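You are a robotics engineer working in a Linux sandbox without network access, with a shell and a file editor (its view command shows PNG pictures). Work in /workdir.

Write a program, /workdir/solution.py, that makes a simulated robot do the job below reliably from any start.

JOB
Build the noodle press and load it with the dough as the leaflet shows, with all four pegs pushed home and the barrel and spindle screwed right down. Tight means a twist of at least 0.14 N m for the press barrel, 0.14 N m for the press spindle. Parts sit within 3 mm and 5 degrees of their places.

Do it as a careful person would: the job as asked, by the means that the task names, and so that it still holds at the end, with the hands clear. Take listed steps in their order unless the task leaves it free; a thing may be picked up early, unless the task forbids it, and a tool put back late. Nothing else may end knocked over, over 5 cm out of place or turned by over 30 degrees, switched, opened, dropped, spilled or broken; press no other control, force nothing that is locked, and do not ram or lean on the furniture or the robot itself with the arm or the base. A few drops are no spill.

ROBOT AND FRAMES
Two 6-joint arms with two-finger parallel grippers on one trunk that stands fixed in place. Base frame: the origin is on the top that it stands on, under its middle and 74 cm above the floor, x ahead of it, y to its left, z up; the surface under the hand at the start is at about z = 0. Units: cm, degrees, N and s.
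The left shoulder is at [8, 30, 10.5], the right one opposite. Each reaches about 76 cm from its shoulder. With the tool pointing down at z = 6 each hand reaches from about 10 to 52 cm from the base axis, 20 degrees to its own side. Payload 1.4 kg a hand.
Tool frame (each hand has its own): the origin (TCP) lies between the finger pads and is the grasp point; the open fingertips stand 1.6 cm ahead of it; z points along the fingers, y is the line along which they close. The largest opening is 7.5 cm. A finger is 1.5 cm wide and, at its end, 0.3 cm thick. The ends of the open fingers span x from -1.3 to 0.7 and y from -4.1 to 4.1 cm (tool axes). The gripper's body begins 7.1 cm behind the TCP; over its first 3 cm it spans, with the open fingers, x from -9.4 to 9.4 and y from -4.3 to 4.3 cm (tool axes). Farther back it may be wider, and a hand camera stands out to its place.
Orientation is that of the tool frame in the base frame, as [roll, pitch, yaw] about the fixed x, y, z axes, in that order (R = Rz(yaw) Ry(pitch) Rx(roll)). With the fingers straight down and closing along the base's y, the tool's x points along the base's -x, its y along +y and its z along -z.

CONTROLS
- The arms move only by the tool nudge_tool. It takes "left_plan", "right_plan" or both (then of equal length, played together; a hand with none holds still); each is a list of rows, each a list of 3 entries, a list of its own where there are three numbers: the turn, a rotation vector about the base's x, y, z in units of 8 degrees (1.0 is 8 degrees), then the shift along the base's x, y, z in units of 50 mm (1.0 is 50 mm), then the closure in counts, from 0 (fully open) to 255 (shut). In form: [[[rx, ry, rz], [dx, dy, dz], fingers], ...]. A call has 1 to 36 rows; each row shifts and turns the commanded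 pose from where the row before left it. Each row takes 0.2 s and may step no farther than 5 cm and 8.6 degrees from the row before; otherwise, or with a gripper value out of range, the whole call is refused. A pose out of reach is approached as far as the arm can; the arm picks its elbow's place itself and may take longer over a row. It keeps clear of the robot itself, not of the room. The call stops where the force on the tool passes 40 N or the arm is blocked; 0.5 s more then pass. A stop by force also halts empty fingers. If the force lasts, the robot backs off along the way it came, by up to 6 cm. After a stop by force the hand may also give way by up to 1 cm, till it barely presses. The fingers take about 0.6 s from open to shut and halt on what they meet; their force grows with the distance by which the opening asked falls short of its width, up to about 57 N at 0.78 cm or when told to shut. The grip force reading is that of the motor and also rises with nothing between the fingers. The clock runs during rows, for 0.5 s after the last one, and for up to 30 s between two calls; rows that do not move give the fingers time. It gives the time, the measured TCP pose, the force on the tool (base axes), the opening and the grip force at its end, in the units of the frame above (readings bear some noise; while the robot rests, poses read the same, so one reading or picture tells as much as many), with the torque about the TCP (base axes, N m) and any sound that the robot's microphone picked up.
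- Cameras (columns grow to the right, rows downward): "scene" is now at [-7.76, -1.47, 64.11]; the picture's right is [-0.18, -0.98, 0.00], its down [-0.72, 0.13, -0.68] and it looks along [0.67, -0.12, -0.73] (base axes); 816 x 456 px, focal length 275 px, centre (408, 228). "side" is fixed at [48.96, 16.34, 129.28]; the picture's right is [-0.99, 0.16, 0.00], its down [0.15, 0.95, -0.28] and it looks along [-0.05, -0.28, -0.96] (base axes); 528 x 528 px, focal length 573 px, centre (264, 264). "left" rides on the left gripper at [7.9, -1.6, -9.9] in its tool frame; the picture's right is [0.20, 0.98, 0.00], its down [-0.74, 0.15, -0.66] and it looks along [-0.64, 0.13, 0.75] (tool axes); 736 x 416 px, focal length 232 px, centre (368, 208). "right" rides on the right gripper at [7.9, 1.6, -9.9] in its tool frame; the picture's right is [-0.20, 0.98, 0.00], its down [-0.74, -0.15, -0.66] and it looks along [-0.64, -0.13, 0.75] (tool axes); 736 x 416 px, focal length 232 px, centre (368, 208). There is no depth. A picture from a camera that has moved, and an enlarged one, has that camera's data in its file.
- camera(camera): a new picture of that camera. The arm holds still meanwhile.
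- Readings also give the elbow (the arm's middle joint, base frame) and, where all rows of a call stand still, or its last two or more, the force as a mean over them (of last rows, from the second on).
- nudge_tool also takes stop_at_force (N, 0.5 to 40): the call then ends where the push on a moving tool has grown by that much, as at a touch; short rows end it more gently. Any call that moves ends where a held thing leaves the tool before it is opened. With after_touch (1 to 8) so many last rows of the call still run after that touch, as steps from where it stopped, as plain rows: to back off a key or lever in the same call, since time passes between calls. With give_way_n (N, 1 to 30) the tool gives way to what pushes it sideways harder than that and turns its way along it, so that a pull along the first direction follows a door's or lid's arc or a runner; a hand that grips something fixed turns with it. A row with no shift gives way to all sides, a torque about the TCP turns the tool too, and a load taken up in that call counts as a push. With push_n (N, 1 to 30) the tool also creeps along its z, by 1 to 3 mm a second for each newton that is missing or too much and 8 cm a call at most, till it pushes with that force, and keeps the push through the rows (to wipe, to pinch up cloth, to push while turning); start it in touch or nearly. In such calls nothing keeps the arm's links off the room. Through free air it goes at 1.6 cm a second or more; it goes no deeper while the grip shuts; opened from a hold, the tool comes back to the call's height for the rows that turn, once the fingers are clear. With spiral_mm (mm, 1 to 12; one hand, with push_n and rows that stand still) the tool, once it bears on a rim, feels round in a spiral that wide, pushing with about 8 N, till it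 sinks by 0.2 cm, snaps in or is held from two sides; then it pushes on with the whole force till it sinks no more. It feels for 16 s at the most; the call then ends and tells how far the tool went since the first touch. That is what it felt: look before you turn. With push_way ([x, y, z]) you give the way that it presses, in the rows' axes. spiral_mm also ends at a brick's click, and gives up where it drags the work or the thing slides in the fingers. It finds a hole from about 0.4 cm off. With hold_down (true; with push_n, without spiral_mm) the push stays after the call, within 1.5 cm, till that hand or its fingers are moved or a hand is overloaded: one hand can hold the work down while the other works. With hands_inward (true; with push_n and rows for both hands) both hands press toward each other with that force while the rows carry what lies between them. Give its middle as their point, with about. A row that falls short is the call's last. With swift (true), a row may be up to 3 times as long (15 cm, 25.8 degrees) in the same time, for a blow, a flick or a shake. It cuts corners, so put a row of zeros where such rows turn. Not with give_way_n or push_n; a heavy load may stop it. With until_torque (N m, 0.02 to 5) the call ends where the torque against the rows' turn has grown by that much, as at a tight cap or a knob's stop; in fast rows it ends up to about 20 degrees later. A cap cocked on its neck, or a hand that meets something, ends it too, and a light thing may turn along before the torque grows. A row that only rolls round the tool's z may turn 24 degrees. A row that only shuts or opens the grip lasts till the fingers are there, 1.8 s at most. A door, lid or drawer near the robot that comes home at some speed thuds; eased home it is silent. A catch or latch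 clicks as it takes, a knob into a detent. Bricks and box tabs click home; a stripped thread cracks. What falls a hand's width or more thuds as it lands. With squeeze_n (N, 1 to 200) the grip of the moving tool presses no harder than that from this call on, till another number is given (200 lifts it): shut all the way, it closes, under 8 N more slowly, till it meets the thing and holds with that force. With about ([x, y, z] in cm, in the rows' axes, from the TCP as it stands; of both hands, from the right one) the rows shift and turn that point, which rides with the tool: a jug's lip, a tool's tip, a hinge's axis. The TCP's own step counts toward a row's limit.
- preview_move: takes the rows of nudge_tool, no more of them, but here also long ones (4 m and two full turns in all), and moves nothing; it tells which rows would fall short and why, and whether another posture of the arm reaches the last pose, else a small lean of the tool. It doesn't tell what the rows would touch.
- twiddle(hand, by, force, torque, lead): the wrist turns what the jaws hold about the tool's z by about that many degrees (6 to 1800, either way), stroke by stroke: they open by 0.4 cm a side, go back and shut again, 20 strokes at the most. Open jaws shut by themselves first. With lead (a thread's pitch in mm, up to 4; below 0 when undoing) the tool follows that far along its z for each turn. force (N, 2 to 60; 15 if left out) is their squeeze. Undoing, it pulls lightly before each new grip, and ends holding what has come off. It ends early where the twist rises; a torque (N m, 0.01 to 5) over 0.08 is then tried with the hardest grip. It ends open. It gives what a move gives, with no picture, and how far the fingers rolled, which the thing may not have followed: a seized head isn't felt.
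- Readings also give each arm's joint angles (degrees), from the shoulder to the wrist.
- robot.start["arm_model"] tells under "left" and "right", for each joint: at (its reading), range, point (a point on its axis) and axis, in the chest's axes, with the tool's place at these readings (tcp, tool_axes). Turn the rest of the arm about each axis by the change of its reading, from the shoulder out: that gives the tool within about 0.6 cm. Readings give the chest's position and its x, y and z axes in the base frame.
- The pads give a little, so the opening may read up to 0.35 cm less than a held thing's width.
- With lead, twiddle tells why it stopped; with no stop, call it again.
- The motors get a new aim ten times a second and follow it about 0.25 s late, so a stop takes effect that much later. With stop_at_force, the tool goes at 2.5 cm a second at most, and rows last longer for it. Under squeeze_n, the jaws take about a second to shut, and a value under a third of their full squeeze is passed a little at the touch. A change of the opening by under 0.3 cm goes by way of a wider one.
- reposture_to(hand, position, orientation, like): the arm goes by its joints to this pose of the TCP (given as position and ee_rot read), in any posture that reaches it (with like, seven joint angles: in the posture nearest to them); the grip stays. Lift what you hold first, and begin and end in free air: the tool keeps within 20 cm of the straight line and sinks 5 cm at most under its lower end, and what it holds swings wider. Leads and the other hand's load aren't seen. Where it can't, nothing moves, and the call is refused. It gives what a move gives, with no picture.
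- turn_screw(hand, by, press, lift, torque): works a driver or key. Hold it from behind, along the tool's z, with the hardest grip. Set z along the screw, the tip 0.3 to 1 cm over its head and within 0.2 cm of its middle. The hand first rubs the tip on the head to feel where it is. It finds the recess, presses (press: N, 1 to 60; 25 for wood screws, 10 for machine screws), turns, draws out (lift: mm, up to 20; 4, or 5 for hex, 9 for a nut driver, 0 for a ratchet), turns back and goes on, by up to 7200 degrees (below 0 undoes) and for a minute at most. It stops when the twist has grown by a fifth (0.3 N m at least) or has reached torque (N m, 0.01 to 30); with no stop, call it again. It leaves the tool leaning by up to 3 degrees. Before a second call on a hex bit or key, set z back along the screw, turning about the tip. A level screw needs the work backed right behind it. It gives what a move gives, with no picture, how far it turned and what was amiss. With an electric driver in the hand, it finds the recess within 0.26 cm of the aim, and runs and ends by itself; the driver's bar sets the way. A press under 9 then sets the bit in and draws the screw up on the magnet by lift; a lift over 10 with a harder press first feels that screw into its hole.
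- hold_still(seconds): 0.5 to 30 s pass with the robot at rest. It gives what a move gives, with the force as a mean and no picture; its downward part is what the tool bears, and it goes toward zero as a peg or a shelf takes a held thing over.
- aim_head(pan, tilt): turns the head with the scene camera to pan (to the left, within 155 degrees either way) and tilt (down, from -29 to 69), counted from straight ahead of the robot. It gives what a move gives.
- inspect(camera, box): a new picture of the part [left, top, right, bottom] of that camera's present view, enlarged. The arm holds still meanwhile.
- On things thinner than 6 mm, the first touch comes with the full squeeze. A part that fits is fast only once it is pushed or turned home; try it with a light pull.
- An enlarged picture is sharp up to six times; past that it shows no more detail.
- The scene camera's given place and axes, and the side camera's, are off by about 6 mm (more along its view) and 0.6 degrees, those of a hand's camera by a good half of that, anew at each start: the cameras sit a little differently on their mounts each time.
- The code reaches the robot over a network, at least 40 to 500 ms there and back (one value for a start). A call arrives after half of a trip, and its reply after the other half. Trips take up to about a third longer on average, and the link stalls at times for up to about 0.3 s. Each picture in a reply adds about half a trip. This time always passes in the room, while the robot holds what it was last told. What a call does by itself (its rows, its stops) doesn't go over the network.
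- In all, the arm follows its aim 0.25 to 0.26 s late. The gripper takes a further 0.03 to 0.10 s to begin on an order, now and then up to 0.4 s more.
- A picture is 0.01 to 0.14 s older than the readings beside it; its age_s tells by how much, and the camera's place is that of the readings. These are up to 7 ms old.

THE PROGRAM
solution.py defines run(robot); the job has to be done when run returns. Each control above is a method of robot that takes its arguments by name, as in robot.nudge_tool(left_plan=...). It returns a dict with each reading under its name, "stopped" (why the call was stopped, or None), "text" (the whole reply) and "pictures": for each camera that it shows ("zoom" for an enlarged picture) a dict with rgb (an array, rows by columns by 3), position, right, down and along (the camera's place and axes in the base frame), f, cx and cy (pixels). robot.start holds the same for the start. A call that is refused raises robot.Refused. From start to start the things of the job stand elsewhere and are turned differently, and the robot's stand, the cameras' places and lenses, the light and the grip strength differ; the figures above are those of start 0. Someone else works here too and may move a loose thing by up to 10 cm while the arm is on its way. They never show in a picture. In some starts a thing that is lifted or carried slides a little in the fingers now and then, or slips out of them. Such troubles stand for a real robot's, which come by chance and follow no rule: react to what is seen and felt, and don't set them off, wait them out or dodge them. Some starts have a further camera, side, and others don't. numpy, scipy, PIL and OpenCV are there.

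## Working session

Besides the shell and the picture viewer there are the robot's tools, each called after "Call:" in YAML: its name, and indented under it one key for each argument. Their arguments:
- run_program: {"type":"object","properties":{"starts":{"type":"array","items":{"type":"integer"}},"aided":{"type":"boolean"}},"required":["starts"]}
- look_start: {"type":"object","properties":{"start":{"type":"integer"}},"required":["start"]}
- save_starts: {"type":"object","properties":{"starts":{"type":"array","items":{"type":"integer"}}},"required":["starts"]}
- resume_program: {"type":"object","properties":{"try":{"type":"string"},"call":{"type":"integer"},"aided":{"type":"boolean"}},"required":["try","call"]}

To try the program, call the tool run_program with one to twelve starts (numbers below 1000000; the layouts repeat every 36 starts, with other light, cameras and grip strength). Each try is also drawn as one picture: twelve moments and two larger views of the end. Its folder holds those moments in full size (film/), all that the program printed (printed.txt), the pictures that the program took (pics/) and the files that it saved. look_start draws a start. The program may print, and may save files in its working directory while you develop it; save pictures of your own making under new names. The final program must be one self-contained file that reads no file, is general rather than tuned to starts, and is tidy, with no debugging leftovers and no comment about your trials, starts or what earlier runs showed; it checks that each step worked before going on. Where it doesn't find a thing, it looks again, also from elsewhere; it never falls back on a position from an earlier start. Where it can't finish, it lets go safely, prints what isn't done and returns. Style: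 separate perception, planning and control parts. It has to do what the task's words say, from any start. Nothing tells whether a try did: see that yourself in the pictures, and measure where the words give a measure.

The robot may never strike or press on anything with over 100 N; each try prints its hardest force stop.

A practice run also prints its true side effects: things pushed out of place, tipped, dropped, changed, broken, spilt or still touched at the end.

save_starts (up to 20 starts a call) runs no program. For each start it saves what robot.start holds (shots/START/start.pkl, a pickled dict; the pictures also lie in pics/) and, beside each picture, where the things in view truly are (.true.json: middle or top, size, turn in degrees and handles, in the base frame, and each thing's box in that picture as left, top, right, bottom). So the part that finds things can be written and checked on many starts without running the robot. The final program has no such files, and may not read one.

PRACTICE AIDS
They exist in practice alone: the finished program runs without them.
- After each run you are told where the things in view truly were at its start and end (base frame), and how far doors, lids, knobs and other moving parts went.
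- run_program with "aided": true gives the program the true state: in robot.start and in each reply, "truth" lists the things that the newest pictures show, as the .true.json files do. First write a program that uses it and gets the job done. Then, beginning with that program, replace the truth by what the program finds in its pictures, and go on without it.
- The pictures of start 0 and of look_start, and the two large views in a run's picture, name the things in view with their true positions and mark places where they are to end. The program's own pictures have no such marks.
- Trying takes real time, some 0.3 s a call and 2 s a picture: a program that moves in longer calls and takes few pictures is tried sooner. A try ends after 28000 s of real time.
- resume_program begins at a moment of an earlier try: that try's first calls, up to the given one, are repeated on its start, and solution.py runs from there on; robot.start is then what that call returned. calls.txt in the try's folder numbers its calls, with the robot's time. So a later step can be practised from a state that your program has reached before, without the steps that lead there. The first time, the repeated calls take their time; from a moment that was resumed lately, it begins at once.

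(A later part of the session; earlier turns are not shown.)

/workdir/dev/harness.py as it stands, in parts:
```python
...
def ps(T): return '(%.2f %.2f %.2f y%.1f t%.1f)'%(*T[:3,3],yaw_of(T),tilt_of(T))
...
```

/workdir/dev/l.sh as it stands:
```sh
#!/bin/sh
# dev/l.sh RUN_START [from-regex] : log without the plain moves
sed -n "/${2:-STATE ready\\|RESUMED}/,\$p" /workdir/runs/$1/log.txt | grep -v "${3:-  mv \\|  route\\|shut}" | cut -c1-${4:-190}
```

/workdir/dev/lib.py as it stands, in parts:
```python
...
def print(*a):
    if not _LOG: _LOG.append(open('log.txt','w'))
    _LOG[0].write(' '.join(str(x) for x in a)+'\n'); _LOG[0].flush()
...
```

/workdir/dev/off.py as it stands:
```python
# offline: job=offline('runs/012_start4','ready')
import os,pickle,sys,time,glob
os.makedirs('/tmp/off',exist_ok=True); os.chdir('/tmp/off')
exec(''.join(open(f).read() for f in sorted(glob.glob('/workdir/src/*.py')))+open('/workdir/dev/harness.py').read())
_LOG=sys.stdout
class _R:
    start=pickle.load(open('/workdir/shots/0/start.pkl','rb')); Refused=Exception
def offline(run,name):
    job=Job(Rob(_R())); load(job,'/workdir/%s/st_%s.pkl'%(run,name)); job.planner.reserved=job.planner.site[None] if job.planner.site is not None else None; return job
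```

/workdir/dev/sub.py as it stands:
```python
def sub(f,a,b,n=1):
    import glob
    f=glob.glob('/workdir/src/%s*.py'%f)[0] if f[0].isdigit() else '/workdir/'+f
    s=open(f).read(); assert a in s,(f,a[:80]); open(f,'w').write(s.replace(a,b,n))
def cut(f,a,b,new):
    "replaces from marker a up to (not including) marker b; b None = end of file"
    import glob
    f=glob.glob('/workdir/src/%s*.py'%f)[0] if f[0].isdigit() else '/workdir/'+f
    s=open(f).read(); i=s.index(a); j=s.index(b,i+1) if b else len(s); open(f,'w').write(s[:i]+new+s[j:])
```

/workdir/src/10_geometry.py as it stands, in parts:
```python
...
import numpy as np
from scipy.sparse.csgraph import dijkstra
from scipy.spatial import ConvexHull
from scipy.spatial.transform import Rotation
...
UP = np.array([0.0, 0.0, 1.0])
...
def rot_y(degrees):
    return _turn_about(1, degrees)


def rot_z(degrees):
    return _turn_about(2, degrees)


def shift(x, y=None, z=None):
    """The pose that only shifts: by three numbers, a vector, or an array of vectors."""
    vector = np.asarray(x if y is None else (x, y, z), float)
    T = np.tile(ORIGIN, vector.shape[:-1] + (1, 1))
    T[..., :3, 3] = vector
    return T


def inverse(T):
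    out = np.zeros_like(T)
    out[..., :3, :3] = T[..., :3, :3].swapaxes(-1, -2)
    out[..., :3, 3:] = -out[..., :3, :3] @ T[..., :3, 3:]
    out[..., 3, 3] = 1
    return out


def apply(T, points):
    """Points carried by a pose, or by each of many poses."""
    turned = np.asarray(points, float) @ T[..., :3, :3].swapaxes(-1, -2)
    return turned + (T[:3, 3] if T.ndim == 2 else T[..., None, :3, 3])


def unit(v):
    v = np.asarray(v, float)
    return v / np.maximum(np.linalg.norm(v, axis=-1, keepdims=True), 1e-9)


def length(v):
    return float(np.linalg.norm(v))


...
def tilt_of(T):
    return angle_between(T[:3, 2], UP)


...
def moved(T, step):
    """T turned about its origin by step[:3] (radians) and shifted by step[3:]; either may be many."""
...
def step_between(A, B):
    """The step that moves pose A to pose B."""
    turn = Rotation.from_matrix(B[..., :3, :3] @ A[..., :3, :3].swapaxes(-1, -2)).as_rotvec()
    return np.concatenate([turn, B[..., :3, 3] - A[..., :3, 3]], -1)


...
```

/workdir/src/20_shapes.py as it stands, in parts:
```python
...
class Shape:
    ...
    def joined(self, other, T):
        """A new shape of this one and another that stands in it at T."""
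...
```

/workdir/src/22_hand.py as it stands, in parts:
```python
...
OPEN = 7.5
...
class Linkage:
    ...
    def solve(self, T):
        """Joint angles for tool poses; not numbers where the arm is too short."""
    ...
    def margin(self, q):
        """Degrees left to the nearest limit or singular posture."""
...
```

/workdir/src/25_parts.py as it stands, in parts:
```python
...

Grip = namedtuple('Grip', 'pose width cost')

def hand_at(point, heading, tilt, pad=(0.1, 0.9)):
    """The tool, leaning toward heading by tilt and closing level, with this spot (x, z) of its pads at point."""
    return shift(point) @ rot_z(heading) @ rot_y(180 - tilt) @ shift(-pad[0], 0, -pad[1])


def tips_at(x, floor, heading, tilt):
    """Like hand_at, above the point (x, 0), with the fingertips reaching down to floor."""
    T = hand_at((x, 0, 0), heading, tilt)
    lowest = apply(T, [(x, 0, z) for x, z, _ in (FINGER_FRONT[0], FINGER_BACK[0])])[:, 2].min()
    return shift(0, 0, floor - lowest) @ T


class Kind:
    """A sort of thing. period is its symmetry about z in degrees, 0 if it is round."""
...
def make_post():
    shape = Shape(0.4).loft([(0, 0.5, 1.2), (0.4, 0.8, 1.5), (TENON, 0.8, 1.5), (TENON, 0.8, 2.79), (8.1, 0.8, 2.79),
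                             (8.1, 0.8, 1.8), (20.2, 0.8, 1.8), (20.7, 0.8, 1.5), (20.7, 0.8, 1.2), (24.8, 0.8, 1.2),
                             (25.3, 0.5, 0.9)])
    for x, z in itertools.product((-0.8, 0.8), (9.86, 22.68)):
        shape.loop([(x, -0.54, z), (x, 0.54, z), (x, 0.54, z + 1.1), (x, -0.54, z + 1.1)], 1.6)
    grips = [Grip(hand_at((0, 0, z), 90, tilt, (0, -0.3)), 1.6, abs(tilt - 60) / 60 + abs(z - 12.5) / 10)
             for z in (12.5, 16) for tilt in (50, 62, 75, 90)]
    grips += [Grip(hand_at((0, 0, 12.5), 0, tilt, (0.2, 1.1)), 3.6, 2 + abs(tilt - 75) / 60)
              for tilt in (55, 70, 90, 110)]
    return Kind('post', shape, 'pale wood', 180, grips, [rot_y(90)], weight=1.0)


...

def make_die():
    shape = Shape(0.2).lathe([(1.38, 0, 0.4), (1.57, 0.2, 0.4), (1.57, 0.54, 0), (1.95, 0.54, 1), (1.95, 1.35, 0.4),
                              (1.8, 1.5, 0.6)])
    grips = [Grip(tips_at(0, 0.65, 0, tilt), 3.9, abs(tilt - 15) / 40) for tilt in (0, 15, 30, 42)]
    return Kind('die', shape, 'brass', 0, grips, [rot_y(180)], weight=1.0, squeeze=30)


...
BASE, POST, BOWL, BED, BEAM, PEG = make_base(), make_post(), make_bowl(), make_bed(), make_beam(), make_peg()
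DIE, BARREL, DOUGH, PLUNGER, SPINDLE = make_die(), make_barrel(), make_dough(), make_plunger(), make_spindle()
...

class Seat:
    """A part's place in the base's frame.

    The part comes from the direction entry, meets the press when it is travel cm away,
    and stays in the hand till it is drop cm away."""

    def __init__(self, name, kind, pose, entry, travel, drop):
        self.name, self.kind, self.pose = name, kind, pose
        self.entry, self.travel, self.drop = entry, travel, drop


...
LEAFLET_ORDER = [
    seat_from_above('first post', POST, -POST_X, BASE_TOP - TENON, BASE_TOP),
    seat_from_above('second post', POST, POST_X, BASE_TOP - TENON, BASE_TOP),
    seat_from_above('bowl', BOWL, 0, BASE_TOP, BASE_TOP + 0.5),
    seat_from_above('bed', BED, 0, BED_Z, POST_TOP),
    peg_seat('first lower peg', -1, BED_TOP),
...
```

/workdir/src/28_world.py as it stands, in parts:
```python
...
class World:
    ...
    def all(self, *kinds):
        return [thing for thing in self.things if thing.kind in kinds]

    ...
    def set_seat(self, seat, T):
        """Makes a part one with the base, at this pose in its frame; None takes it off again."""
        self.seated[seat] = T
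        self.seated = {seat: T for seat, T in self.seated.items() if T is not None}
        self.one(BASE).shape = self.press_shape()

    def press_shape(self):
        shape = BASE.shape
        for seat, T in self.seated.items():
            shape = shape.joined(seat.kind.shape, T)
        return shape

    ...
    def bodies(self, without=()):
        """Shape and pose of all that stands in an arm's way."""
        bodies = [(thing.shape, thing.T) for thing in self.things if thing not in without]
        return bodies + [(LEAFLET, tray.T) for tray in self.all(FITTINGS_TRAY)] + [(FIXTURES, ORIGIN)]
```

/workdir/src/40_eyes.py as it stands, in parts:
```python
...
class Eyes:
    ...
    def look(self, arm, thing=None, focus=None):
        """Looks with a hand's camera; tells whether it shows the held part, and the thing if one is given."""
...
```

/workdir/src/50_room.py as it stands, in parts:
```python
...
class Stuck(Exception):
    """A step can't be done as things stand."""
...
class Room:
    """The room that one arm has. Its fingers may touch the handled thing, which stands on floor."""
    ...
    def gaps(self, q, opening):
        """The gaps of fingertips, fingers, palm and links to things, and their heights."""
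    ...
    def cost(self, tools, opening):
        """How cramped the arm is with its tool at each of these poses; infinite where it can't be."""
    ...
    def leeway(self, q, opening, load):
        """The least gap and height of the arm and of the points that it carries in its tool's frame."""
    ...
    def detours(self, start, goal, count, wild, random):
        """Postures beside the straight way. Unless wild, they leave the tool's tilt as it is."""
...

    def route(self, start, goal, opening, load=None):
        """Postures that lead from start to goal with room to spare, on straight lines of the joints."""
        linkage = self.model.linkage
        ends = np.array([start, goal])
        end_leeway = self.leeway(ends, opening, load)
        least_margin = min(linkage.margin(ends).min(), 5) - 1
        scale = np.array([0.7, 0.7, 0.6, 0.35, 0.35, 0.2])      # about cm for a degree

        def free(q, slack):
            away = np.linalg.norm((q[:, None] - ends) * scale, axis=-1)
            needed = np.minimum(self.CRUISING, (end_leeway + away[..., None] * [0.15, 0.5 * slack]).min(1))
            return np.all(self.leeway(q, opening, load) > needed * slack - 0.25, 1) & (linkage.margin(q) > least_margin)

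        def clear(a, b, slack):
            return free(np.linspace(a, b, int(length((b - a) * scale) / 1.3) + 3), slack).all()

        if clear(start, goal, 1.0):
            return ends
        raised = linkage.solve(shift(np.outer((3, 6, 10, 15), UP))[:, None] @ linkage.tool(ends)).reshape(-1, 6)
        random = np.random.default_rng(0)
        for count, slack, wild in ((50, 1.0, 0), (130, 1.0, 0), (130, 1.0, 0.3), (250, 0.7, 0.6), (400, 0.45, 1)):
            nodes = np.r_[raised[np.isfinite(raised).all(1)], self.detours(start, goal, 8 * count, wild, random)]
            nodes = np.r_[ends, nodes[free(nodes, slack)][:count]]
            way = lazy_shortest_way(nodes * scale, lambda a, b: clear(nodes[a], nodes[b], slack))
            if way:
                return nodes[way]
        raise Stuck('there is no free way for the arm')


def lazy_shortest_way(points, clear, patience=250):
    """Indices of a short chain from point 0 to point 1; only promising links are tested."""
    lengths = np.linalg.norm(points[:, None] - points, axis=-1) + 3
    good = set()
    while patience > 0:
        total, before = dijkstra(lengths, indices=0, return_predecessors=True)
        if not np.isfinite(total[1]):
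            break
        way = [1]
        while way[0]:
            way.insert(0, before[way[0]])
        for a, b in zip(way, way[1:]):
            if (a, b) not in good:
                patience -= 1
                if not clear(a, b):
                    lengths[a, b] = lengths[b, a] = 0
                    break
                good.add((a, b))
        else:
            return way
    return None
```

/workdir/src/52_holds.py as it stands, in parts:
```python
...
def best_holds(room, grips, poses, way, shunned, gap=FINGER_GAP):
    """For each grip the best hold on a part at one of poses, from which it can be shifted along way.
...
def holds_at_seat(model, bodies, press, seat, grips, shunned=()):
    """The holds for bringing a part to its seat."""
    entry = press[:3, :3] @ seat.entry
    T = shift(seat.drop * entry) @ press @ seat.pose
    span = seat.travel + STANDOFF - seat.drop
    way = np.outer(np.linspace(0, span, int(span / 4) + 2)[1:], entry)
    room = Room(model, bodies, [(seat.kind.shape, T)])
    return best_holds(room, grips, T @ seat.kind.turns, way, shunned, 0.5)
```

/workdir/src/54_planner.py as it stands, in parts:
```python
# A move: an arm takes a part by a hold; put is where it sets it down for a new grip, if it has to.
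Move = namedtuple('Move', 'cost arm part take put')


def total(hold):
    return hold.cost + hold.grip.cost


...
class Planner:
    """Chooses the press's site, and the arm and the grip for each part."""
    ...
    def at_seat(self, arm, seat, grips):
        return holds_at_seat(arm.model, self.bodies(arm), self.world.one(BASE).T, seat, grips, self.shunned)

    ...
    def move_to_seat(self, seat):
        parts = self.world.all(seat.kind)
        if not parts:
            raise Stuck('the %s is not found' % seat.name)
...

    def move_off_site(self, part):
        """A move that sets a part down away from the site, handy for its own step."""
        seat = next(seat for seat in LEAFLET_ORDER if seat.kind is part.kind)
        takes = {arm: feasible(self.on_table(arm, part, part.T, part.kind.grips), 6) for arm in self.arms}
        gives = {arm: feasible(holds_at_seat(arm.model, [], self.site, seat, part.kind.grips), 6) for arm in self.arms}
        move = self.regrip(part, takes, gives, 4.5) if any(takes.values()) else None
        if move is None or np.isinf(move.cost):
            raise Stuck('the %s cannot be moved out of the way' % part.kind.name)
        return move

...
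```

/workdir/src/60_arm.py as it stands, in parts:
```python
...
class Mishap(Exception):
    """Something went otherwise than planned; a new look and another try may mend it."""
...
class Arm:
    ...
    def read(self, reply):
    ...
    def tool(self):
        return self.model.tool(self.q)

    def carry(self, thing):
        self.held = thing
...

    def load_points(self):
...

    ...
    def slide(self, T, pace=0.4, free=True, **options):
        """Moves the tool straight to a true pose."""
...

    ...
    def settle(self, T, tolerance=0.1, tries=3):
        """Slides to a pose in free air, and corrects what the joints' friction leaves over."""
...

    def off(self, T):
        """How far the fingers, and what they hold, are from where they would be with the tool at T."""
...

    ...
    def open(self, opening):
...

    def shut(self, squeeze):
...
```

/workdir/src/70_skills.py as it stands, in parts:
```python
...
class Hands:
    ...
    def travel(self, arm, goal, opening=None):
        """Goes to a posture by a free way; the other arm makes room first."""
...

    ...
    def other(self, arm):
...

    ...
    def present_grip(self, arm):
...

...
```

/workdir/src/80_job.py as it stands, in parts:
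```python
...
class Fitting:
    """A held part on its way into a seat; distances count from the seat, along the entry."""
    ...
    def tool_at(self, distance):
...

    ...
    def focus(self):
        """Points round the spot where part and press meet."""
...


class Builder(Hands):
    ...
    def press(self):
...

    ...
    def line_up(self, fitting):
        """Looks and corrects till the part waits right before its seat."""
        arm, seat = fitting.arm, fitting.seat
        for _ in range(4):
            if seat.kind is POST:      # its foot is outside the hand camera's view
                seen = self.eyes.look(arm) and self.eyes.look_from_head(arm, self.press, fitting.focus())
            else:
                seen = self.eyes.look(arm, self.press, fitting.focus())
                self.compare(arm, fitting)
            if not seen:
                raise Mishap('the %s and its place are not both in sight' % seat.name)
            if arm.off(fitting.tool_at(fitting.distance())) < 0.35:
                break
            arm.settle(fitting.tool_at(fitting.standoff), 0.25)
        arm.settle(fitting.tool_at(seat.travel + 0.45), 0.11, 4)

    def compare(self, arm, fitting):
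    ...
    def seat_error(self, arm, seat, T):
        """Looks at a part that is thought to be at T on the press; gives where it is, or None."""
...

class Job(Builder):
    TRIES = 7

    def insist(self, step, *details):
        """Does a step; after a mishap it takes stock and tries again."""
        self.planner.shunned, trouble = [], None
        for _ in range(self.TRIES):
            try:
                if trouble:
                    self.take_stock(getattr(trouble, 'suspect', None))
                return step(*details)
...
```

View /workdir/pics/a.jpg

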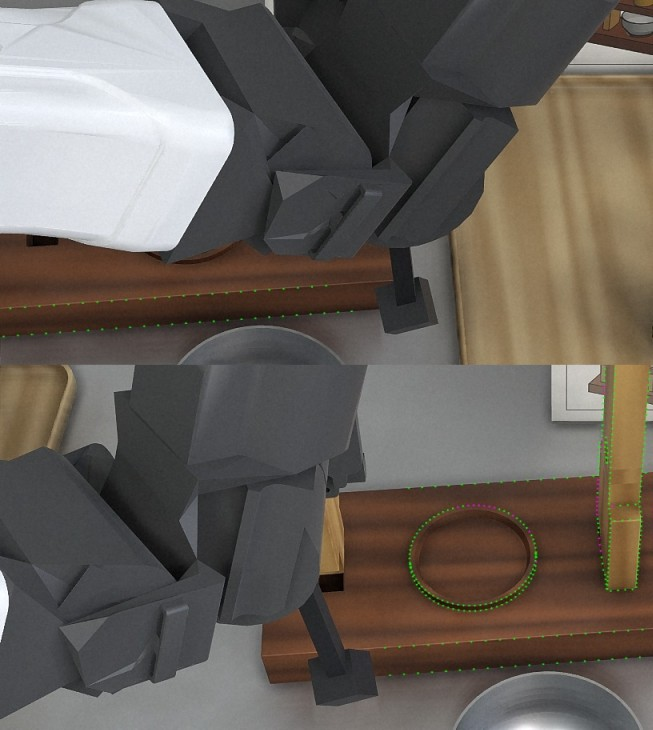

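```bash
cd /workdir; cat dev/sub.py; dev/l.sh 016_start4 "STATE s02" "xxxx" 220 | head -50; ls runs/016_start4 | head -80 | tr '\n' ' '; tail -5 runs/016_start4/calls.txt | cut -c1-300
```

```text
def sub(f,a,b,n=1):
    import glob
    f=glob.glob('/workdir/src/%s*.py'%f)[0] if f[0].isdigit() else '/workdir/'+f
    s=open(f).read(); assert a in s,(f,a[:80]); open(f,'w').write(s.replace(a,b,n))
def cut(f,a,b,new):
    "replaces from marker a up to (not including) marker b; b None = end of file"
    import glob
    f=glob.glob('/workdir/src/%s*.py'%f)[0] if f[0].isdigit() else '/workdir/'+f
    s=open(f).read(); i=s.index(a); j=s.index(b,i+1) if b else len(s); open(f,'w').write(s[:i]+new+s[j:])
#375 t724 STATE s02 real 740
#375 t724  PLAN left bed (13.00 56.00 0.00 y-80.0 t0.0) cost 0.2 grip 34 tool tilt 47 head 10 put None cpu 0.0
#375 t724    route 4 cpu 0.2
#376 t731    mv r free (28.73 -43.59 34.67 y150.1 t129.8) miss [-0.08 -0.08 0.14 | -0.3 -0.3 -0.2] F [-1.5, 0.0, -1.7] M [0.01, -0.01, 0.01] op 1.26 
#376 t731    route 3 cpu 0.0
#377 t734    mv l free (9.36 55.45 6.22 y-170.1 t132.9) miss [0.18 0.13 -0.16 | -0.1 -0.1 -0.2] F [-0.3, 0.5, 1.2] M [-0.04, 0.0, 0.05] op 5.72 
#378 t734   LOOK k0378 left True q mera=0.73 sure=0.78 tool [-0.01 -0.10 0.03 | 0.1 0.0 -0.2] bed[-0.11 -0.08 0.00 | -0.2 -0.2 0.4]  cpu 0.1
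#379 t737    mv l free (10.94 55.71 4.41 y-169.1 t132.7) miss [-0.06 0.11 -0.12 | -0.1 -0.2 0.2] F [0.5, 0.3, 0.1] M [0.02, 0.05, -0.01] op 5.72 
#380 t740    mv shake [0.01 0.01 0.04 | -0.1 0.1 -0.1] off 0.05
#381 t742    mv l free (12.08 55.90 3.41 y-169.4 t132.9) miss [-0.12 0.09 0.01 | -0.1 0.0 -0.1] F [-0.1, 0.5, 1.0] M [0.02, 0.02, -0.01] op 5.72 
#382 t743    shut left (200.0,) 3.82 50.10
#383 t745    mv l free (12.41 55.82 5.99 y-169.4 t132.8) miss [0.11 -0.01 0.18 | 0.2 -0.0 0.2] F [0.8, -0.1, -3.5] M [0.01, 0.04, 0.0] op 3.82 
#383 t745    route 3 cpu 2.6
#384 t756    mv l free (37.02 4.71 30.89 y-174.7 t132.8) miss [-0.05 0.29 0.23 | -0.0 -0.3 0.1] F [-0.6, 0.7, -3.7] M [0.0, 0.04, -0.01] op 3.82 
#386 t756   LOOK k0386 left True q held=0.71 mera=0.73 sure=0.80 tool [-0.01 -0.04 0.05 | -0.1 -0.2 -0.0] base[-0.16 0.30 -0.02 | -0.3 0.2 -0.0] held [-0.08 0.03 0.08 | 0.0 -0.0 0.4] cpu 0.2
#387 t756   HEAD k0387 True 0.81 0.83 part [0.03 -0.01 -0.06 | -0.0 0.2 0.0] cam [0.08 -0.08 -0.13 | 0.1 0.0 0.0]
#388 t760    mv l free (37.13 4.82 29.80 y-174.0 t133.5) miss [0.22 0.05 -0.11 | -0.1 0.1 0.2] F [0.8, -0.9, -0.5] M [-0.01, 0.02, 0.01] op 3.82 
#389 t762    mv shake [0.11 0.07 0.07 | 0.1 -0.2 0.1] off 0.17
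#390 t765    mv shake [-0.18 -0.09 0.00 | -0.0 0.1 -0.0] off 0.21
#391 t767    mv shake [0.02 -0.00 -0.07 | 0.2 0.1 -0.1] off 0.11
#392 t770    mv shake [-0.03 0.02 0.09 | -0.1 -0.1 0.0] off 0.13
#393 t772    mv l CONT (36.98 4.82 28.45 y-174.3 t133.4) miss [0.07 0.05 -0.00 | 0.0 -0.0 0.1] F [1.3, -0.2, 0.0] M [0.01, 0.04, -0.01] op 3.82 
#394 t775    mv l CONT (36.90 4.85 25.50 y-174.4 t133.5) miss [-0.01 0.09 0.05 | 0.1 0.1 0.1] F [0.2, -1.0, -0.5] M [0.03, -0.01, 0.0] op 3.82 
#395 t777    mv l CONT (36.99 4.75 22.53 y-174.1 t133.3) miss [0.07 0.01 0.08 | -0.1 -0.1 0.1] F [0.2, -0.8, -2.0] M [0.03, 0.06, 0.03] op 3.82 
#396 t779    mv l CONT (37.01 4.80 19.61 y-174.0 t133.2) miss [0.09 0.07 0.15 | -0.2 -0.2 0.1] F [1.2, -0.2, -1.2] M [0.02, 0.03, 0.03] op 3.82 
#397 t781    mv l CONT (37.00 4.76 16.61 y-174.1 t133.2) miss [0.08 0.04 0.15 | -0.1 -0.2 0.1] F [0.1, -0.3, -1.3] M [0.03, 0.02, 0.02] op 3.82 
#398 t784    mv l CONT (36.91 4.81 13.55 y-174.1 t133.0) miss [-0.00 0.10 0.10 | -0.1 -0.4 0.1] F [0.5, -0.4, -2.2] M [0.03, 0.04, -0.06] op 3.82 
#399 t786    mv l CONT (36.99 4.82 12.29 y-174.3 t132.9) miss [0.08 0.12 0.33 | 0.0 -0.5 0.0] F [-1.0, 0.0, 0.9] M [0.19, 0.12, 0.04] op 3.82 
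#399 t786  PUSHED bed True dist 0.04
#400 t788    mv l CONT (36.99 4.88 12.61 y-174.3 t133.0) miss [0.08 0.18 0.31 | 0.1 -0.4 0.1] F [0.3, 0.1, -2.4] M [0.01, 0.01, -0.06] op 3.82 
#401 t789    mv l CONT (37.01 4.95 12.52 y-174.0 t133.0) miss [0.05 0.24 0.17 | -0.0 -0.2 0.1] F [1.8, -1.3, -1.6] M [0.06, -0.09, 0.03] op 3.82 
#403 t792    mv l free (33.53 4.49 15.54 y-174.0 t133.2) miss [-0.11 0.07 0.16 | -0.1 -0.2 0.2] F [0.1, 0.8, -0.1] M [0.01, -0.03, 0.0] op 4.93 
#404 t792   CHECK k0404 bed q mera=0.72 sure=0.58 sure=0.75 [0.08 0.04 -0.11 | 0.1 -0.1 -0.4]
#404 t792 STATE s03 real 820
calls.txt film film.png k0017.jpg k0019.jpg k0021.jpg k0023.jpg k0027.jpg k0029.jpg k0031.jpg k0033.jpg k0036.jpg k0042.jpg k0049.jpg k0063.jpg k0065.jpg k0071.jpg k0072.jpg k0075.jpg k0090.jpg k0096.jpg k0097.jpg k0100.jpg k0115.jpg k0121.jpg k0122.jpg k0124.jpg k0125.jpg k0136.jpg k0138.jpg k0145.jpg k0146.jpg k0149.jpg k0164.jpg k0172.jpg k0173.jpg k0176.jpg k0191.jpg k0193.jpg k0201.jpg k0202.jpg k0205.jpg k0220.jpg k0228.jpg k0229.jpg k0232.jpg k0247.jpg k0249.jpg k0256.jpg k0257.jpg k0260.jpg k0275.jpg k0282.jpg k0283.jpg k0286.jpg k0301.jpg k0308.jpg k0315.jpg k0322.jpg k0323.jpg k0325.jpg k0326.jpg k0334.jpg k0335.jpg k0337.jpg k0338.jpg k0350.jpg k0353.jpg k0360.jpg k0361.jpg k0364.jpg k0365.jpg k0375.jpg k0378.jpg k0386.jpg k0387.jpg k0404.jpg lenses.pkl log.txt pics 400 787.5 s nudge_tool
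401 788.8 s nudge_tool
402 790.0 s nudge_tool
403 792.2 s nudge_tool
404 792.6 s camera
```

```bash
cd /workdir; export OMP_NUM_THREADS=1; cat > /tmp/a.py <<'E'
exec(open('/workdir/dev/off.py').read())
job=offline('runs/016_start14','s01')
seat=LEAFLET_ORDER[2]
print(ps(job.press.T))
for t in job.world.things: print(t.kind.name,ps(t.T))
for arm in job.arms:
    for h in job.planner.at_seat(arm,seat,BOWL.grips):
        if np.isfinite(h.cost):
            f=inverse(job.press.T)@h.tool
            print(arm.side,'%.2f'%h.cost,'tilt %.0f'%(180-tilt_of(h.tool)),'pos',f[:3,3],'z',f[:3,2],'x',f[:3,0])
E
python /tmp/a.py; dev/l.sh 016_start14 "STATE s01" | head -12
```

```text
(36.49 -3.82 -0.00 y74.6 t0.2)
frame tray (36.40 27.09 0.00 y-93.8 t0.2)
fittings tray (36.97 -37.21 0.05 y-89.9 t0.3)
beam (19.52 11.11 -0.02 y164.3 t0.1)
bed (37.90 26.97 0.49 y86.4 t0.0)
peg (31.06 -46.25 0.49 y-155.5 t0.0)
peg (35.14 -59.79 -0.01 y123.5 t0.0)
peg (28.57 -37.61 0.49 y-89.8 t0.1)
bowl (47.62 -30.06 0.41 y-27.9 t0.1)
barrel (35.57 -37.29 0.47 y-40.0 t0.1)
spindle (46.91 -51.38 -0.05 y-24.2 t0.1)
dough (41.03 -59.37 -0.07 y-50.2 t0.2)
plunger (18.28 -2.66 -0.02 y-5.9 t0.1)
die (12.95 -13.90 -0.05 y-32.2 t0.1)
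base (36.49 -3.82 -0.00 y74.6 t0.2)
peg (15.11 -65.30 -0.01 y179.0 t0.0)
left 0.43 tilt 31 pos [-0.92  4.83  7.16] z [-0.46 -0.23 -0.86] x [ 0.85  0.17 -0.5 ]
left 0.37 tilt 42 pos [-1.99  4.5   7.08] z [-0.53 -0.41 -0.74] x [ 0.68  0.3  -0.66]
right 1.25 tilt 31 pos [-0.36  4.91  7.16] z [ 0.5  -0.11 -0.86] x [-0.87 -0.06 -0.5 ]
right 0.02 tilt 43 pos [1.99 4.5  7.08] z [ 0.53 -0.41 -0.74] x [-0.68  0.3  -0.66]
right 0.44 tilt 31 pos [ 0.92 -4.83  7.16] z [ 0.46  0.23 -0.86] x [-0.85 -0.17 -0.5 ]
right 0.47 tilt 42 pos [ 1.99 -4.5   7.08] z [ 0.53  0.41 -0.74] x [-0.68 -0.3  -0.66]
#345 t724 STATE s01 real 714
#345 t724  PLAN right bowl (47.62 -30.06 0.41 y-27.9 t0.1) cost 1.1 grip 3 tool tilt 42 head -13 put None cpu 0.0
#348 t734   LOOK k0348 right True q mera=0.76 sure=0.71 tool [0.08 0.04 -0.04 | 0.0 -0.1 0.1] bowl[0.14 0.00 0.02 | -0.2 -0.0 0.0]  cpu 0.1
#355 t750 MISHAP Stuck there is no free way for the arm route < go < travel < insert < fit_part < insist
#358 t758   LOOK k0358 right True q held=0.73 mera=0.79 tool [0.08 0.09 -0.01 | 0.1 -0.1 0.2]  held [-0.16 0.09 0.14 | 0.2 -0.2 -0.2] cpu 0.1
#371 t771   REVIEW missing [] cpu 0.1
#371 t771   FOUND [] cpu 0.0
#371 t771  PLAN right bowl (44.50 -35.00 0.50 y60.0 t0.0) cost 1.1 grip 3 tool tilt 42 head -30 put None cpu 0.0
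#373 t778   LOOK k0373 right False q mera=0.67 sure=0.34 tool [0.03 -0.06 0.00 | 0.1 -0.2 0.2] bowl[0.00 0.00 0.00 | 0.0 0.0 0.0]  cpu 0.1
#373 t778 MISHAP Mishap the bowl is not where it was approach < pick < make < take_for < fit_part < insist
#382 t784   REVIEW missing ['bowl'] cpu 0.1
#382 t784   FOUND [('bowl', '(48.42 -30.10 0.45 y-28.2 t0.1)')] cpu 0.5
```

```bash
cd /workdir; export OMP_NUM_THREADS=1; cat > /tmp/a.py <<'E'
exec(open('/workdir/dev/off.py').read())
job=offline('runs/016_start14','s01')
seat=LEAFLET_ORDER[2]
m=job.planner.move_to_seat(seat); arm=m.arm
job.world.things.remove(m.part); m.part.T=inverse(m.take.grip.pose); arm.carry(m.part); arm.grip=m.take.grip
hold,=job.planner.at_seat(arm,seat,job.present_grip(arm))
f=Fitting(arm,job.press,seat,hold)
job.other(arm).q=Planner.PARK
room=job.room(arm)
T=f.tool_at(f.standoff); q=arm.model.solve(T)
print(q,room.leeway(q[None],0.3,arm.load_points()), room.gaps(q[None],0.3))
for d in [UP,-T[:3,2],job.press.T[:3,1],job.press.T[:3,1]+UP,-T[:3,2]*[1,1,0]]:
    tools=shift(np.outer(np.arange(0,16,1.5),unit(d)))@T; qq=arm.model.solve(tools)
    print(unit(d),room.leeway(qq,0.3,arm.load_points())[:,0],arm.linkage.margin(qq))
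t=time.time()
try: print(room.route(arm.model.solve(shift(2.5*UP)@m.take.tool),q,0.3,arm.load_points()))
except Stuck as e: print(e)
print(time.time()-t)
E
python /tmp/a.py
```

```text
#345 t0  PLAN right bowl (47.62 -30.06 0.41 y-27.9 t0.1) cost 1.1 grip 3 tool tilt 42 head -13 put None cpu 0.0
[ 51.95   0.16 120.11  16.    99.8    2.18] [[1.2  4.39]] (array([[3.  , 1.73, 2.1 , 3.  ]]), array([[ 7.14,  9.68,  9.01, 19.1 ]]))
[0. 0. 1.] [1.2  1.72 1.83 2.24 2.23 2.23 2.23 2.23 2.22 2.22 2.22] [44.75 44.73 44.71 44.68 44.66 44.64 44.62 44.6  44.47 40.99 37.45]
[-0.54 -0.41  0.74] [ 1.2   1.44  0.64 -0.03 -0.62 -0.77 -0.52 -0.77 -0.14 -0.66 -0.17] [44.75 42.78 40.81 38.85 36.9  34.95 33.01 31.08 29.16 27.25 25.34]
[-0.96  0.27 -0.  ] [1.2  1.2  1.2  1.2  1.2  1.2  1.7  2.08 2.31 1.31 0.55] [44.75 43.65 42.67 41.84 41.14 40.59 40.19 39.94 39.85 39.91 40.13]
[-0.68  0.19  0.71] [1.2  2.24 2.24 2.24 2.24 2.38 2.86 3.   3.   3.   3.  ] [44.75 43.94 43.2  42.52 41.9  41.36 40.88 40.48 40.15 39.89 39.71]
[-0.8 -0.6  0. ] [ 1.2   1.06 -0.   -0.67 -0.63 -0.72 -0.76 -0.29 -0.01  0.65  1.74] [44.75 41.86 38.99 36.13 33.28 30.45 27.64 24.86 22.1  19.38 16.71]
there is no free way for the arm
4.0071916580200195
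```

```bash
cd /workdir; export OMP_NUM_THREADS=1; cat > /tmp/e.py <<'E'
exec(open('/workdir/dev/sub.py').read())
sub('50','''    def route(self, start, goal''','''    def exits(self, start, free):
        """Postures half way and all the way along the straight lines on which the tool can leave a posture."""
        T = self.model.linkage.tool(start)
        rays = (rot_z(np.arange(0, 360, 30))[:, None] @ rot_y([-10, -45]))[..., :3, 0].reshape(-1, 3)
        rays = np.r_[rays, [UP, -T[:3, 2]]]
        q = self.model.linkage.solve(shift(rays[:, None] * np.arange(1.5, 19, 1.5)[:, None]) @ T)
        reached = np.isfinite(q).all(-1)
        reached[reached] = free(q[reached])
        counts = np.cumprod(reached, 1).sum(1)
        ends = [q[ray, count // share - 1] for ray, count in enumerate(counts) for share in (1, 2) if count > 2 * share]
        return np.reshape(ends, (-1, 6))

    def route(self, start, goal''')
cut('50','''        raised = linkage.solve''','''            way = lazy_shortest''','''        random = np.random.default_rng(0)
        for count, slack, wild in ((40, 1.0, 0), (100, 0.8, 0), (130, 0.8, 0.3), (200, 0.6, 0.6), (300, 0.4, 1)):
            nodes = self.detours(start, goal, 8 * count, wild, random)
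            exits = [self.exits(end, lambda q: free(q, slack)) for end in ends]
            nodes = np.concatenate([ends] + exits + [nodes[free(nodes, slack)][:count]])
''')
sub('50','patience=250','patience=400')
E
python /tmp/e.py; python /tmp/a.py | tail -7
```

```text
[0. 0. 1.] [1.2  1.72 1.83 2.24 2.23 2.23 2.23 2.23 2.22 2.22 2.22] [44.75 44.73 44.71 44.68 44.66 44.64 44.62 44.6  44.47 40.99 37.45]
[-0.54 -0.41  0.74] [ 1.2   1.44  0.64 -0.03 -0.62 -0.77 -0.52 -0.77 -0.14 -0.66 -0.17] [44.75 42.78 40.81 38.85 36.9  34.95 33.01 31.08 29.16 27.25 25.34]
[-0.96  0.27 -0.  ] [1.2  1.2  1.2  1.2  1.2  1.2  1.7  2.08 2.31 1.31 0.55] [44.75 43.65 42.67 41.84 41.14 40.59 40.19 39.94 39.85 39.91 40.13]
[-0.68  0.19  0.71] [1.2  2.24 2.24 2.24 2.24 2.38 2.86 3.   3.   3.   3.  ] [44.75 43.94 43.2  42.52 41.9  41.36 40.88 40.48 40.15 39.89 39.71]
[-0.8 -0.6  0. ] [ 1.2   1.06 -0.   -0.67 -0.63 -0.72 -0.76 -0.29 -0.01  0.65  1.74] [44.75 41.86 38.99 36.13 33.28 30.45 27.64 24.86 22.1  19.38 16.71]
there is no free way for the arm
6.187046766281128
```

```bash
cd /workdir; export OMP_NUM_THREADS=1; cat >> /tmp/a.py <<'E'
q0=arm.model.solve(shift(2.5*UP)@m.take.tool)
print(room.leeway(q0[None],0.3,arm.load_points()))
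_e=Room.exits
def ex(s,a,f):
    r=_e(s,a,f); print('exits',len(r)); return r
Room.exits=ex
_l=lazy_shortest_way
def lazy_shortest_way(p,c,patience=400):
    L=[]
    def cc(a,b): r=c(a,b); L.append((a,b,r)); return r
    r=_l(p,cc,patience); print(len(p),len(L),sum(x[2] for x in L),sum(x[1]==1 for x in L),sum(x[0]==0 for x in L),L[:6],L[-5:]); return r
try: room.route(q0,q,0.3,arm.load_points())
except Stuck: pass
E
python /tmp/a.py | tail -16
```

```text
[[2.27 2.9 ]]
exits 15
exits 1
58 400 44 45 55 [(np.int32(0), 1, np.False_), (np.int32(0), np.int32(2), np.True_), (np.int32(2), 1, np.False_), (np.int32(0), np.int32(19), np.False_), (np.int32(0), np.int32(30), np.True_), (np.int32(30), 1, np.False_)] [(np.int32(21), np.int32(45), np.False_), (np.int32(28), np.int32(52), np.False_), (np.int32(18), np.int32(52), np.False_), (np.int32(42), np.int32(29), np.False_), (np.int32(28), np.int32(39), np.False_)]
exits 25
exits 3
130 400 58 59 69 [(np.int32(0), 1, np.False_), (np.int32(0), np.int32(61), np.True_), (np.int32(61), 1, np.False_), (np.int32(0), np.int32(96), np.True_), (np.int32(96), 1, np.False_), (np.int32(0), np.int32(105), np.True_)] [(np.int32(106), 1, np.False_), (np.int32(117), np.int32(34), np.False_), (np.int32(26), np.int32(29), np.False_), (np.int32(10), np.int32(35), np.False_), (np.int32(45), np.int32(75), np.False_)]
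exits 25
exits 3
160 400 59 60 73 [(np.int32(0), 1, np.False_), (np.int32(0), np.int32(65), np.False_), (np.int32(0), np.int32(10), np.True_), (np.int32(10), 1, np.False_), (np.int32(0), np.int32(8), np.True_), (np.int32(8), 1, np.False_)] [(np.int32(80), np.int32(69), np.False_), (np.int32(25), np.int32(55), np.False_), (np.int32(46), np.int32(131), np.False_), (np.int32(156), np.int32(55), np.False_), (np.int32(0), np.int32(79), np.False_)]
exits 39
exits 11
252 400 68 69 92 [(np.int32(0), 1, np.False_), (np.int32(0), np.int32(49), np.False_), (np.int32(0), np.int32(11), np.True_), (np.int32(11), 1, np.False_), (np.int32(0), np.int32(12), np.True_), (np.int32(12), 1, np.False_)] [(np.int32(19), np.int32(51), np.False_), (np.int32(25), np.int32(156), np.False_), (np.int32(64), np.int32(104), np.False_), (np.int32(12), np.int32(44), np.False_), (np.int32(36), np.int32(212), np.False_)]
exits 43
exits 11
356 400 70 71 91 [(np.int32(0), 1, np.False_), (np.int32(0), np.int32(69), np.True_), (np.int32(69), 1, np.False_), (np.int32(0), np.int32(13), np.True_), (np.int32(13), 1, np.False_), (np.int32(0), np.int32(15), np.True_)] [(np.int32(7), np.int32(125), np.False_), (np.int32(14), np.int32(125), np.False_), (np.int32(8), np.int32(160), np.False_), (np.int32(38), np.int32(313), np.False_), (np.int32(69), np.int32(48), np.False_)]
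```

```bash
cd /workdir; export OMP_NUM_THREADS=1; cat > /tmp/e.py <<'E'
exec(open('/workdir/dev/sub.py').read())
cut('50','''    def exits(self''',None,'''    def exits(self, start):
        """Postures that lie straight above, behind and around one."""
        T = self.model.linkage.tool(start)
        rays = (rot_z(np.arange(0, 360, 45))[:, None] @ rot_y([-10, -45]))[..., :3, 0].reshape(-1, 3)
        q = self.model.linkage.solve(shift(np.r_[8 * rays, [4 * UP, 9 * UP, 15 * UP, -8 * T[:3, 2]]]) @ T)
        return q[np.isfinite(q).all(1)]

    def route(self, start, goal, opening, load=None):
        """Postures that lead from start to goal with room to spare, on straight lines of the joints."""
        linkage = self.model.linkage
        ends = np.array([start, goal])
        end_leeway = self.leeway(ends, opening, load)
        least_margin = min(linkage.margin(ends).min(), 5) - 1
        random = np.random.default_rng(0)

        def free(q):
            away = np.linalg.norm((q[:, None] - ends) * JOINT_SCALE, axis=-1)
            needed = np.minimum(self.CRUISING, (end_leeway + away[..., None] * [0.15, 0.5 * slack]).min(1))
            return np.all(self.leeway(q, opening, load) > needed * slack - 0.25, 1) & (linkage.margin(q) > least_margin)

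        for count, slack, wild in ((40, 1.0, 0), (100, 0.8, 0.15), (200, 0.6, 0.4), (400, 0.4, 1)):
            if free(joint_line(start, goal)).all():
                return ends
            trees = [Tree(end, free, self.exits(end)) for end in ends]
            for k, target in enumerate(self.detours(start, goal, count, wild, random)):
                one, other = trees[::-1] if k % 2 else trees
                one.grow(target)
                if other.grow(one.nodes[-1]):
                    return shortened(trees[0].last_branch()[::-1] + trees[1].last_branch()[1:], free)
        raise Stuck('there is no free way for the arm')


JOINT_SCALE = np.array([0.7, 0.7, 0.6, 0.35, 0.35, 0.2])      # about how many cm a degree moves the hand


def joint_line(a, b):
    return np.linspace(a, b, int(length((b - a) * JOINT_SCALE) / 1.3) + 3)


class Tree:
    """Postures that are linked to a root by free lines."""

    def __init__(self, root, free, first_targets):
        self.nodes, self.parents, self.free = [root], [None], free
        for target in first_targets:
            self.grow(target, 0)

    def grow(self, target, parent=None):
        """Goes from the nearest node toward a target as far as the way is free; tells whether it gets there."""
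        if parent is None:
            parent = np.linalg.norm((np.array(self.nodes) - target) * JOINT_SCALE, axis=1).argmin()
        line = joint_line(self.nodes[parent], target)
        steps = np.cumprod(self.free(line[1:])).sum()
        arrived = steps == len(line) - 1
        if arrived or steps > 2:
            for step in list(range(6, steps - 2, 6)) + [steps if arrived else steps - 1]:
                self.nodes.append(line[step])
                self.parents.append(parent)
                parent = len(self.nodes) - 1
        return arrived

    def last_branch(self):
        branch = [len(self.nodes) - 1]
        while self.parents[branch[-1]] is not None:
            branch.append(self.parents[branch[-1]])
        return [self.nodes[k] for k in branch]


def shortened(way, free):
    """The way without the corners that can be cut."""
    for _ in range(2):
        fine, way = np.concatenate([joint_line(a, b)[:-1:4] for a, b in zip(way, way[1:])] + [way[-1:]]), way[:1]
        at, way = 0, list(way)
        while at < len(fine) - 1:
            at = next((k for k in range(len(fine) - 1, at + 1, -1) if free(joint_line(fine[at], fine[k])).all()), at + 1)
            way.append(fine[at])
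        way.reverse()
    return np.array(way)
''')
sub('10','from scipy.sparse.csgraph import dijkstra\n','')
E
python /tmp/e.py; cat > /tmp/a.py <<'E'
exec(open('/workdir/dev/off.py').read())
job=offline('runs/016_start14','s01')
seat=LEAFLET_ORDER[2]
m=job.planner.move_to_seat(seat); arm=m.arm
job.world.things.remove(m.part); m.part.T=inverse(m.take.grip.pose); arm.carry(m.part); arm.grip=m.take.grip
hold,=job.planner.at_seat(arm,seat,job.present_grip(arm))
f=Fitting(arm,job.press,seat,hold)
job.other(arm).q=Planner.PARK
room=job.room(arm)
T=f.tool_at(f.standoff); q=arm.model.solve(T)
t=time.time()
w=room.route(arm.model.solve(shift(2.5*UP)@m.take.tool),q,0.3,arm.load_points())
print(w,[ps(x) for x in arm.model.tool(w)])
print(time.time()-t)
E
python /tmp/a.py
```

```text
#345 t0  PLAN right bowl (47.62 -30.06 0.41 y-27.9 t0.1) cost 1.1 grip 3 tool tilt 42 head -13 put None cpu 0.0
#345 t0    route 5 cpu 1.0
[[ 13.    10.93 111.01  19.   111.71  17.06]
 [ 34.71  -3.17  85.89  43.65 100.42  -9.13]
 [ 43.84  -1.1   94.75  38.08 100.44  -2.6 ]
 [ 51.95  -1.35 106.83  30.79  99.8    2.18]
 [ 51.95   0.16 120.11  16.    99.8    2.18]] ['(48.21 -25.18 7.30 y173.2 t137.6)', '(41.44 -9.83 27.69 y-129.5 t127.6)', '(37.95 -3.86 21.52 y-130.5 t132.8)', '(32.84 -0.38 15.16 y-129.0 t137.4)', '(32.65 -0.72 8.77 y-129.0 t137.4)']
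0.9833307266235352
```

```bash
cd /workdir; export OMP_NUM_THREADS=1; cat > /tmp/e.py <<'E'
exec(open('/workdir/dev/sub.py').read())
sub('25',"Grip = namedtuple('Grip', 'pose width cost')","""# With a blind grip the hand camera can't see the part go into its seat.
Grip = namedtuple('Grip', 'pose width cost blind', defaults=[False])""")
cut('25',"    grips = [Grip(hand_at((0, 0, z), 90, tilt, (0, -0.3))","    return Kind('post'","""    grips = [Grip(hand_at((0, y, z), 90, tilt, (0, 0.2)), 1.6, abs(tilt - 62) / 30)
             for y, z, tilt in ((-1.6, 6.2, 56), (-0.6, 6.2, 62), (-0.3, 6.6, 69))]
    grips += [Grip(hand_at((0, 0, z), 90, tilt, (0, -0.3)), 1.6, 0.5, True)
              for z, tilt in ((16, 50), (12.5, 62), (12.5, 75), (12.5, 90), (16, 90))]
    grips += [Grip(hand_at((0, 0, 12.5), 0, tilt, (0.2, 1.1)), 3.6, 1 + abs(tilt - 75) / 60, True)
              for tilt in (55, 70, 90, 110)]
""")
sub('52',"    return best_holds(room, grips, T @ seat.kind.turns, way, shunned, 0.5)",
"""    holds = best_holds(room, grips, T @ seat.kind.turns, way, shunned, 0.5)
    return [hold._replace(cost=np.inf) if hold.grip.blind else hold for hold in holds]""")
sub('28','''    def press_shape(self):
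        shape = BASE.shape
        for seat, T in self.seated.items():
            shape = shape.joined(seat.kind.shape, T)
''','''    def press_shape(self, without=()):
        shape = BASE.shape
        for seat, T in self.seated.items():
            if seat not in without:
                shape = shape.joined(seat.kind.shape, T)
''')
sub('28','''        """Shape and pose of all that stands in an arm's way."""
        bodies = [(thing.shape, thing.T) for thing in self.things if thing not in without]
''','''        """Shape and pose of all that stands in an arm's way, without some things or the parts in some seats."""
        bodies = [(self.press_shape(without) if thing.kind is BASE else thing.shape, thing.T)
                  for thing in self.things if thing not in without]
''')
sub('25','''def make_die():''','''# The open hand round a peg's head and its post, above the shaft; the hand shuts to push the peg home.
PINCHES = [Grip(tips_at(-1.4, 1.25, heading, tilt), 5.7, abs(tilt - 75) / 40)
           for heading in (-90, 90) for tilt in (45, 55, 65, 75, 86)]
PINCH_MIDDLE, PINCH_WIDTH = -0.79, 3.17


def make_die():''')
sub('54','''    def move_off_site(self''','''    def pinch_for(self, seat):
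        """The arm and the hold for pushing a peg home."""
        T = self.world.one(BASE).T @ seat.pose
        options = [(arm, hold) for arm in self.arms
                   for hold in best_holds(Room(arm.model, self.bodies(arm)), PINCHES, T[None], [], self.shunned)]
        arm, hold = min(options, key=lambda option: total(option[1]))
        if np.isinf(hold.cost):
            raise Stuck('no arm can push the %s home' % seat.name)
        return arm, hold

    def turning_for(self, seat):
        """The best way to screw a part down, stroke by stroke."""
        kind, step = seat.kind, 7.5
        places = self.world.one(BASE).T @ shift(np.outer((0, seat.travel), UP)) @ seat.pose
        headings = np.arange(0, 360, step)
        options = []
        for arm in self.arms:
            room = Room(arm.model, self.bodies(arm, [seat]), [(kind.shape, places[1])])
            for grip in TURNING_GRIPS[kind]:
                tools = places[:, None] @ rot_z(headings) @ grip.pose
                costs = room.cost(tools.reshape(-1, 4, 4), OPEN).reshape(2, -1).max(0)
                for span in (90, 60):
                    worst = np.max([np.roll(costs, k) for k in range(int(span / step) + 1)], 0)
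                    k = worst.argmin()
                    options.append(Turning(worst[k] + grip.cost + 60 / span, arm, grip, headings[k], span))
        best = min(options, key=lambda option: option.cost)
        if np.isinf(best.cost):
            raise Stuck('no arm can screw the %s down' % seat.name)
        return best

    def move_off_site(self''')
sub('54','''Move = namedtuple('Move', 'cost arm part take put')
''','''Move = namedtuple('Move', 'cost arm part take put')
# A turning: each stroke begins with the grip at this heading on the press and turns clockwise by span.
Turning = namedtuple('Turning', 'cost arm grip heading span')
''')
sub('25','''class Seat:''','''TURNING_GRIPS = {BARREL: [Grip(tips_at(0, 3.6, 0, tilt), 4.8, tilt / 100) for tilt in (10, 20, 30, 40, 50)],
                 SPINDLE: [Grip(tips_at(0, 5.75, 0, tilt), 3.0, tilt / 100) for tilt in (30, 36, 42, 48, 55)]}


class Seat:''')
cut('80',"            if seat.kind is POST:      # its foot","            if not seen","""            seen = self.eyes.look(arm, self.press, fitting.focus())
            self.compare(arm, fitting)
""")
sub('80','''

class Job(Builder):''','''
    def push_home(self, seat):
        """Pinches a peg's head and its post together, so that no force is left over to shift the press."""
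        arm, hold = self.planner.pinch_for(seat)
        tool, back = (inverse(self.press.T) @ T for T in (hold.tool, hold.back))
        self.travel(arm, arm.model.solve(hold.back), OPEN)
        if not self.eyes.look(arm, self.press, apply(hold.part @ shift(np.outer((-2.5, 0), (1, 0, 0))), PEG.skin).reshape(-1, 3)):
            raise Mishap('the %s is not in sight' % seat.name)
        tool, back = self.press.T @ tool, self.press.T @ back
        inward = -self.press.T[:3, :3] @ seat.entry
        arm.settle(moved(tool, 0.5 * step_between(tool, back)), 0.2, 2)
        arm.settle(tool, 0.15, 2)
        arm.slide(shift(0.6 * inward) @ tool, 0.15, False)
        arm.shut(25)
        width = arm.opening
        arm.open(OPEN)
        arm.slide(tool, 0.3)
        arm.slide(back)
        self.world.set_seat(seat, self.seat_error(arm, seat, seat.pose)[1])
        return width


class Job(Builder):''')
E
python /tmp/e.py; cat > /tmp/a.py <<'E'
exec(open('/workdir/dev/off.py').read())
job=offline('runs/016_start4','s03')
print(ps(job.press.T))
for t in job.world.things: print(t.kind.name,ps(t.T))
for seat in LEAFLET_ORDER[4:]:
    t=time.time()
    m=job.planner.move_to_seat(seat)
    job.world.things.remove(m.part)
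    job.world.set_seat(seat,shift(seat.drop*seat.entry*(seat.kind is PEG))@seat.pose)
    if seat.kind is PEG:
        arm,h=job.planner.pinch_for(seat); print('  pinch',arm.side,h.cost,180-tilt_of(h.tool)); job.world.set_seat(seat,seat.pose)
    if seat.kind in TURNING_GRIPS:
        tu=job.planner.turning_for(seat); print('  turn',tu.arm.side,tu.cost,180-tilt_of(tu.grip.pose),tu.heading,tu.span)
    print(seat.name,'%.1f'%(time.time()-t))
E
python /tmp/a.py
```

```text
(37.93 4.74 0.20 y95.6 t0.2)
frame tray (38.14 43.82 0.01 y-91.1 t0.2)
fittings tray (33.04 -23.17 0.05 y-90.0 t0.4)
beam (25.77 44.68 0.43 y81.3 t0.3)
plunger (42.32 -41.28 -0.00 y-39.0 t0.0)
peg (5.75 -16.82 -0.01 y-92.3 t0.0)
peg (24.33 -17.59 0.49 y31.7 t0.0)
peg (26.32 -23.32 0.49 y88.0 t0.0)
peg (25.86 -30.51 0.49 y-64.8 t0.0)
barrel (31.41 -23.21 0.49 y-30.1 t0.1)
dough (30.22 -44.12 -0.08 y-48.8 t0.2)
die (9.21 -8.34 -0.06 y-25.0 t0.0)
spindle (42.65 -27.90 0.45 y147.0 t0.3)
base (37.93 4.74 0.20 y95.6 t0.2)
#404 t0  PLAN right peg (25.86 -30.51 0.49 y-64.8 t0.0) cost 3.6 grip 5 tool tilt 47 head -65 put None cpu 0.1
  pinch right 0.15587375139784826 74.90744320719791
first lower peg 0.2
#404 t0  PLAN left peg (5.75 -16.82 -0.01 y-92.3 t0.0) cost 2.3 grip 5 tool tilt 47 head -92 put None cpu 0.1
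  pinch left 0.22271492978034538 74.90744320719791
second lower peg 0.1
#404 t0  PLAN left die (9.21 -8.34 -0.06 y-25.0 t0.0) cost 0.8 grip 2 tool tilt 30 head -130 put None cpu 0.1
die 0.1
#404 t0  PLAN left barrel (31.41 -23.21 0.49 y-30.1 t0.1) cost 0.3 grip 2 tool tilt 35 head -75 put None cpu 0.1Traceback (most recent call last):
  File "/tmp/a.py", line 13, in <module>
    tu=job.planner.turning_for(seat); print('  turn',tu.arm.side,tu.cost,180-tilt_of(tu.grip.pose),tu.heading,tu.span)
  File "<string>", line 2076, in turning_for
Stuck: no arm can screw the barrel down
```

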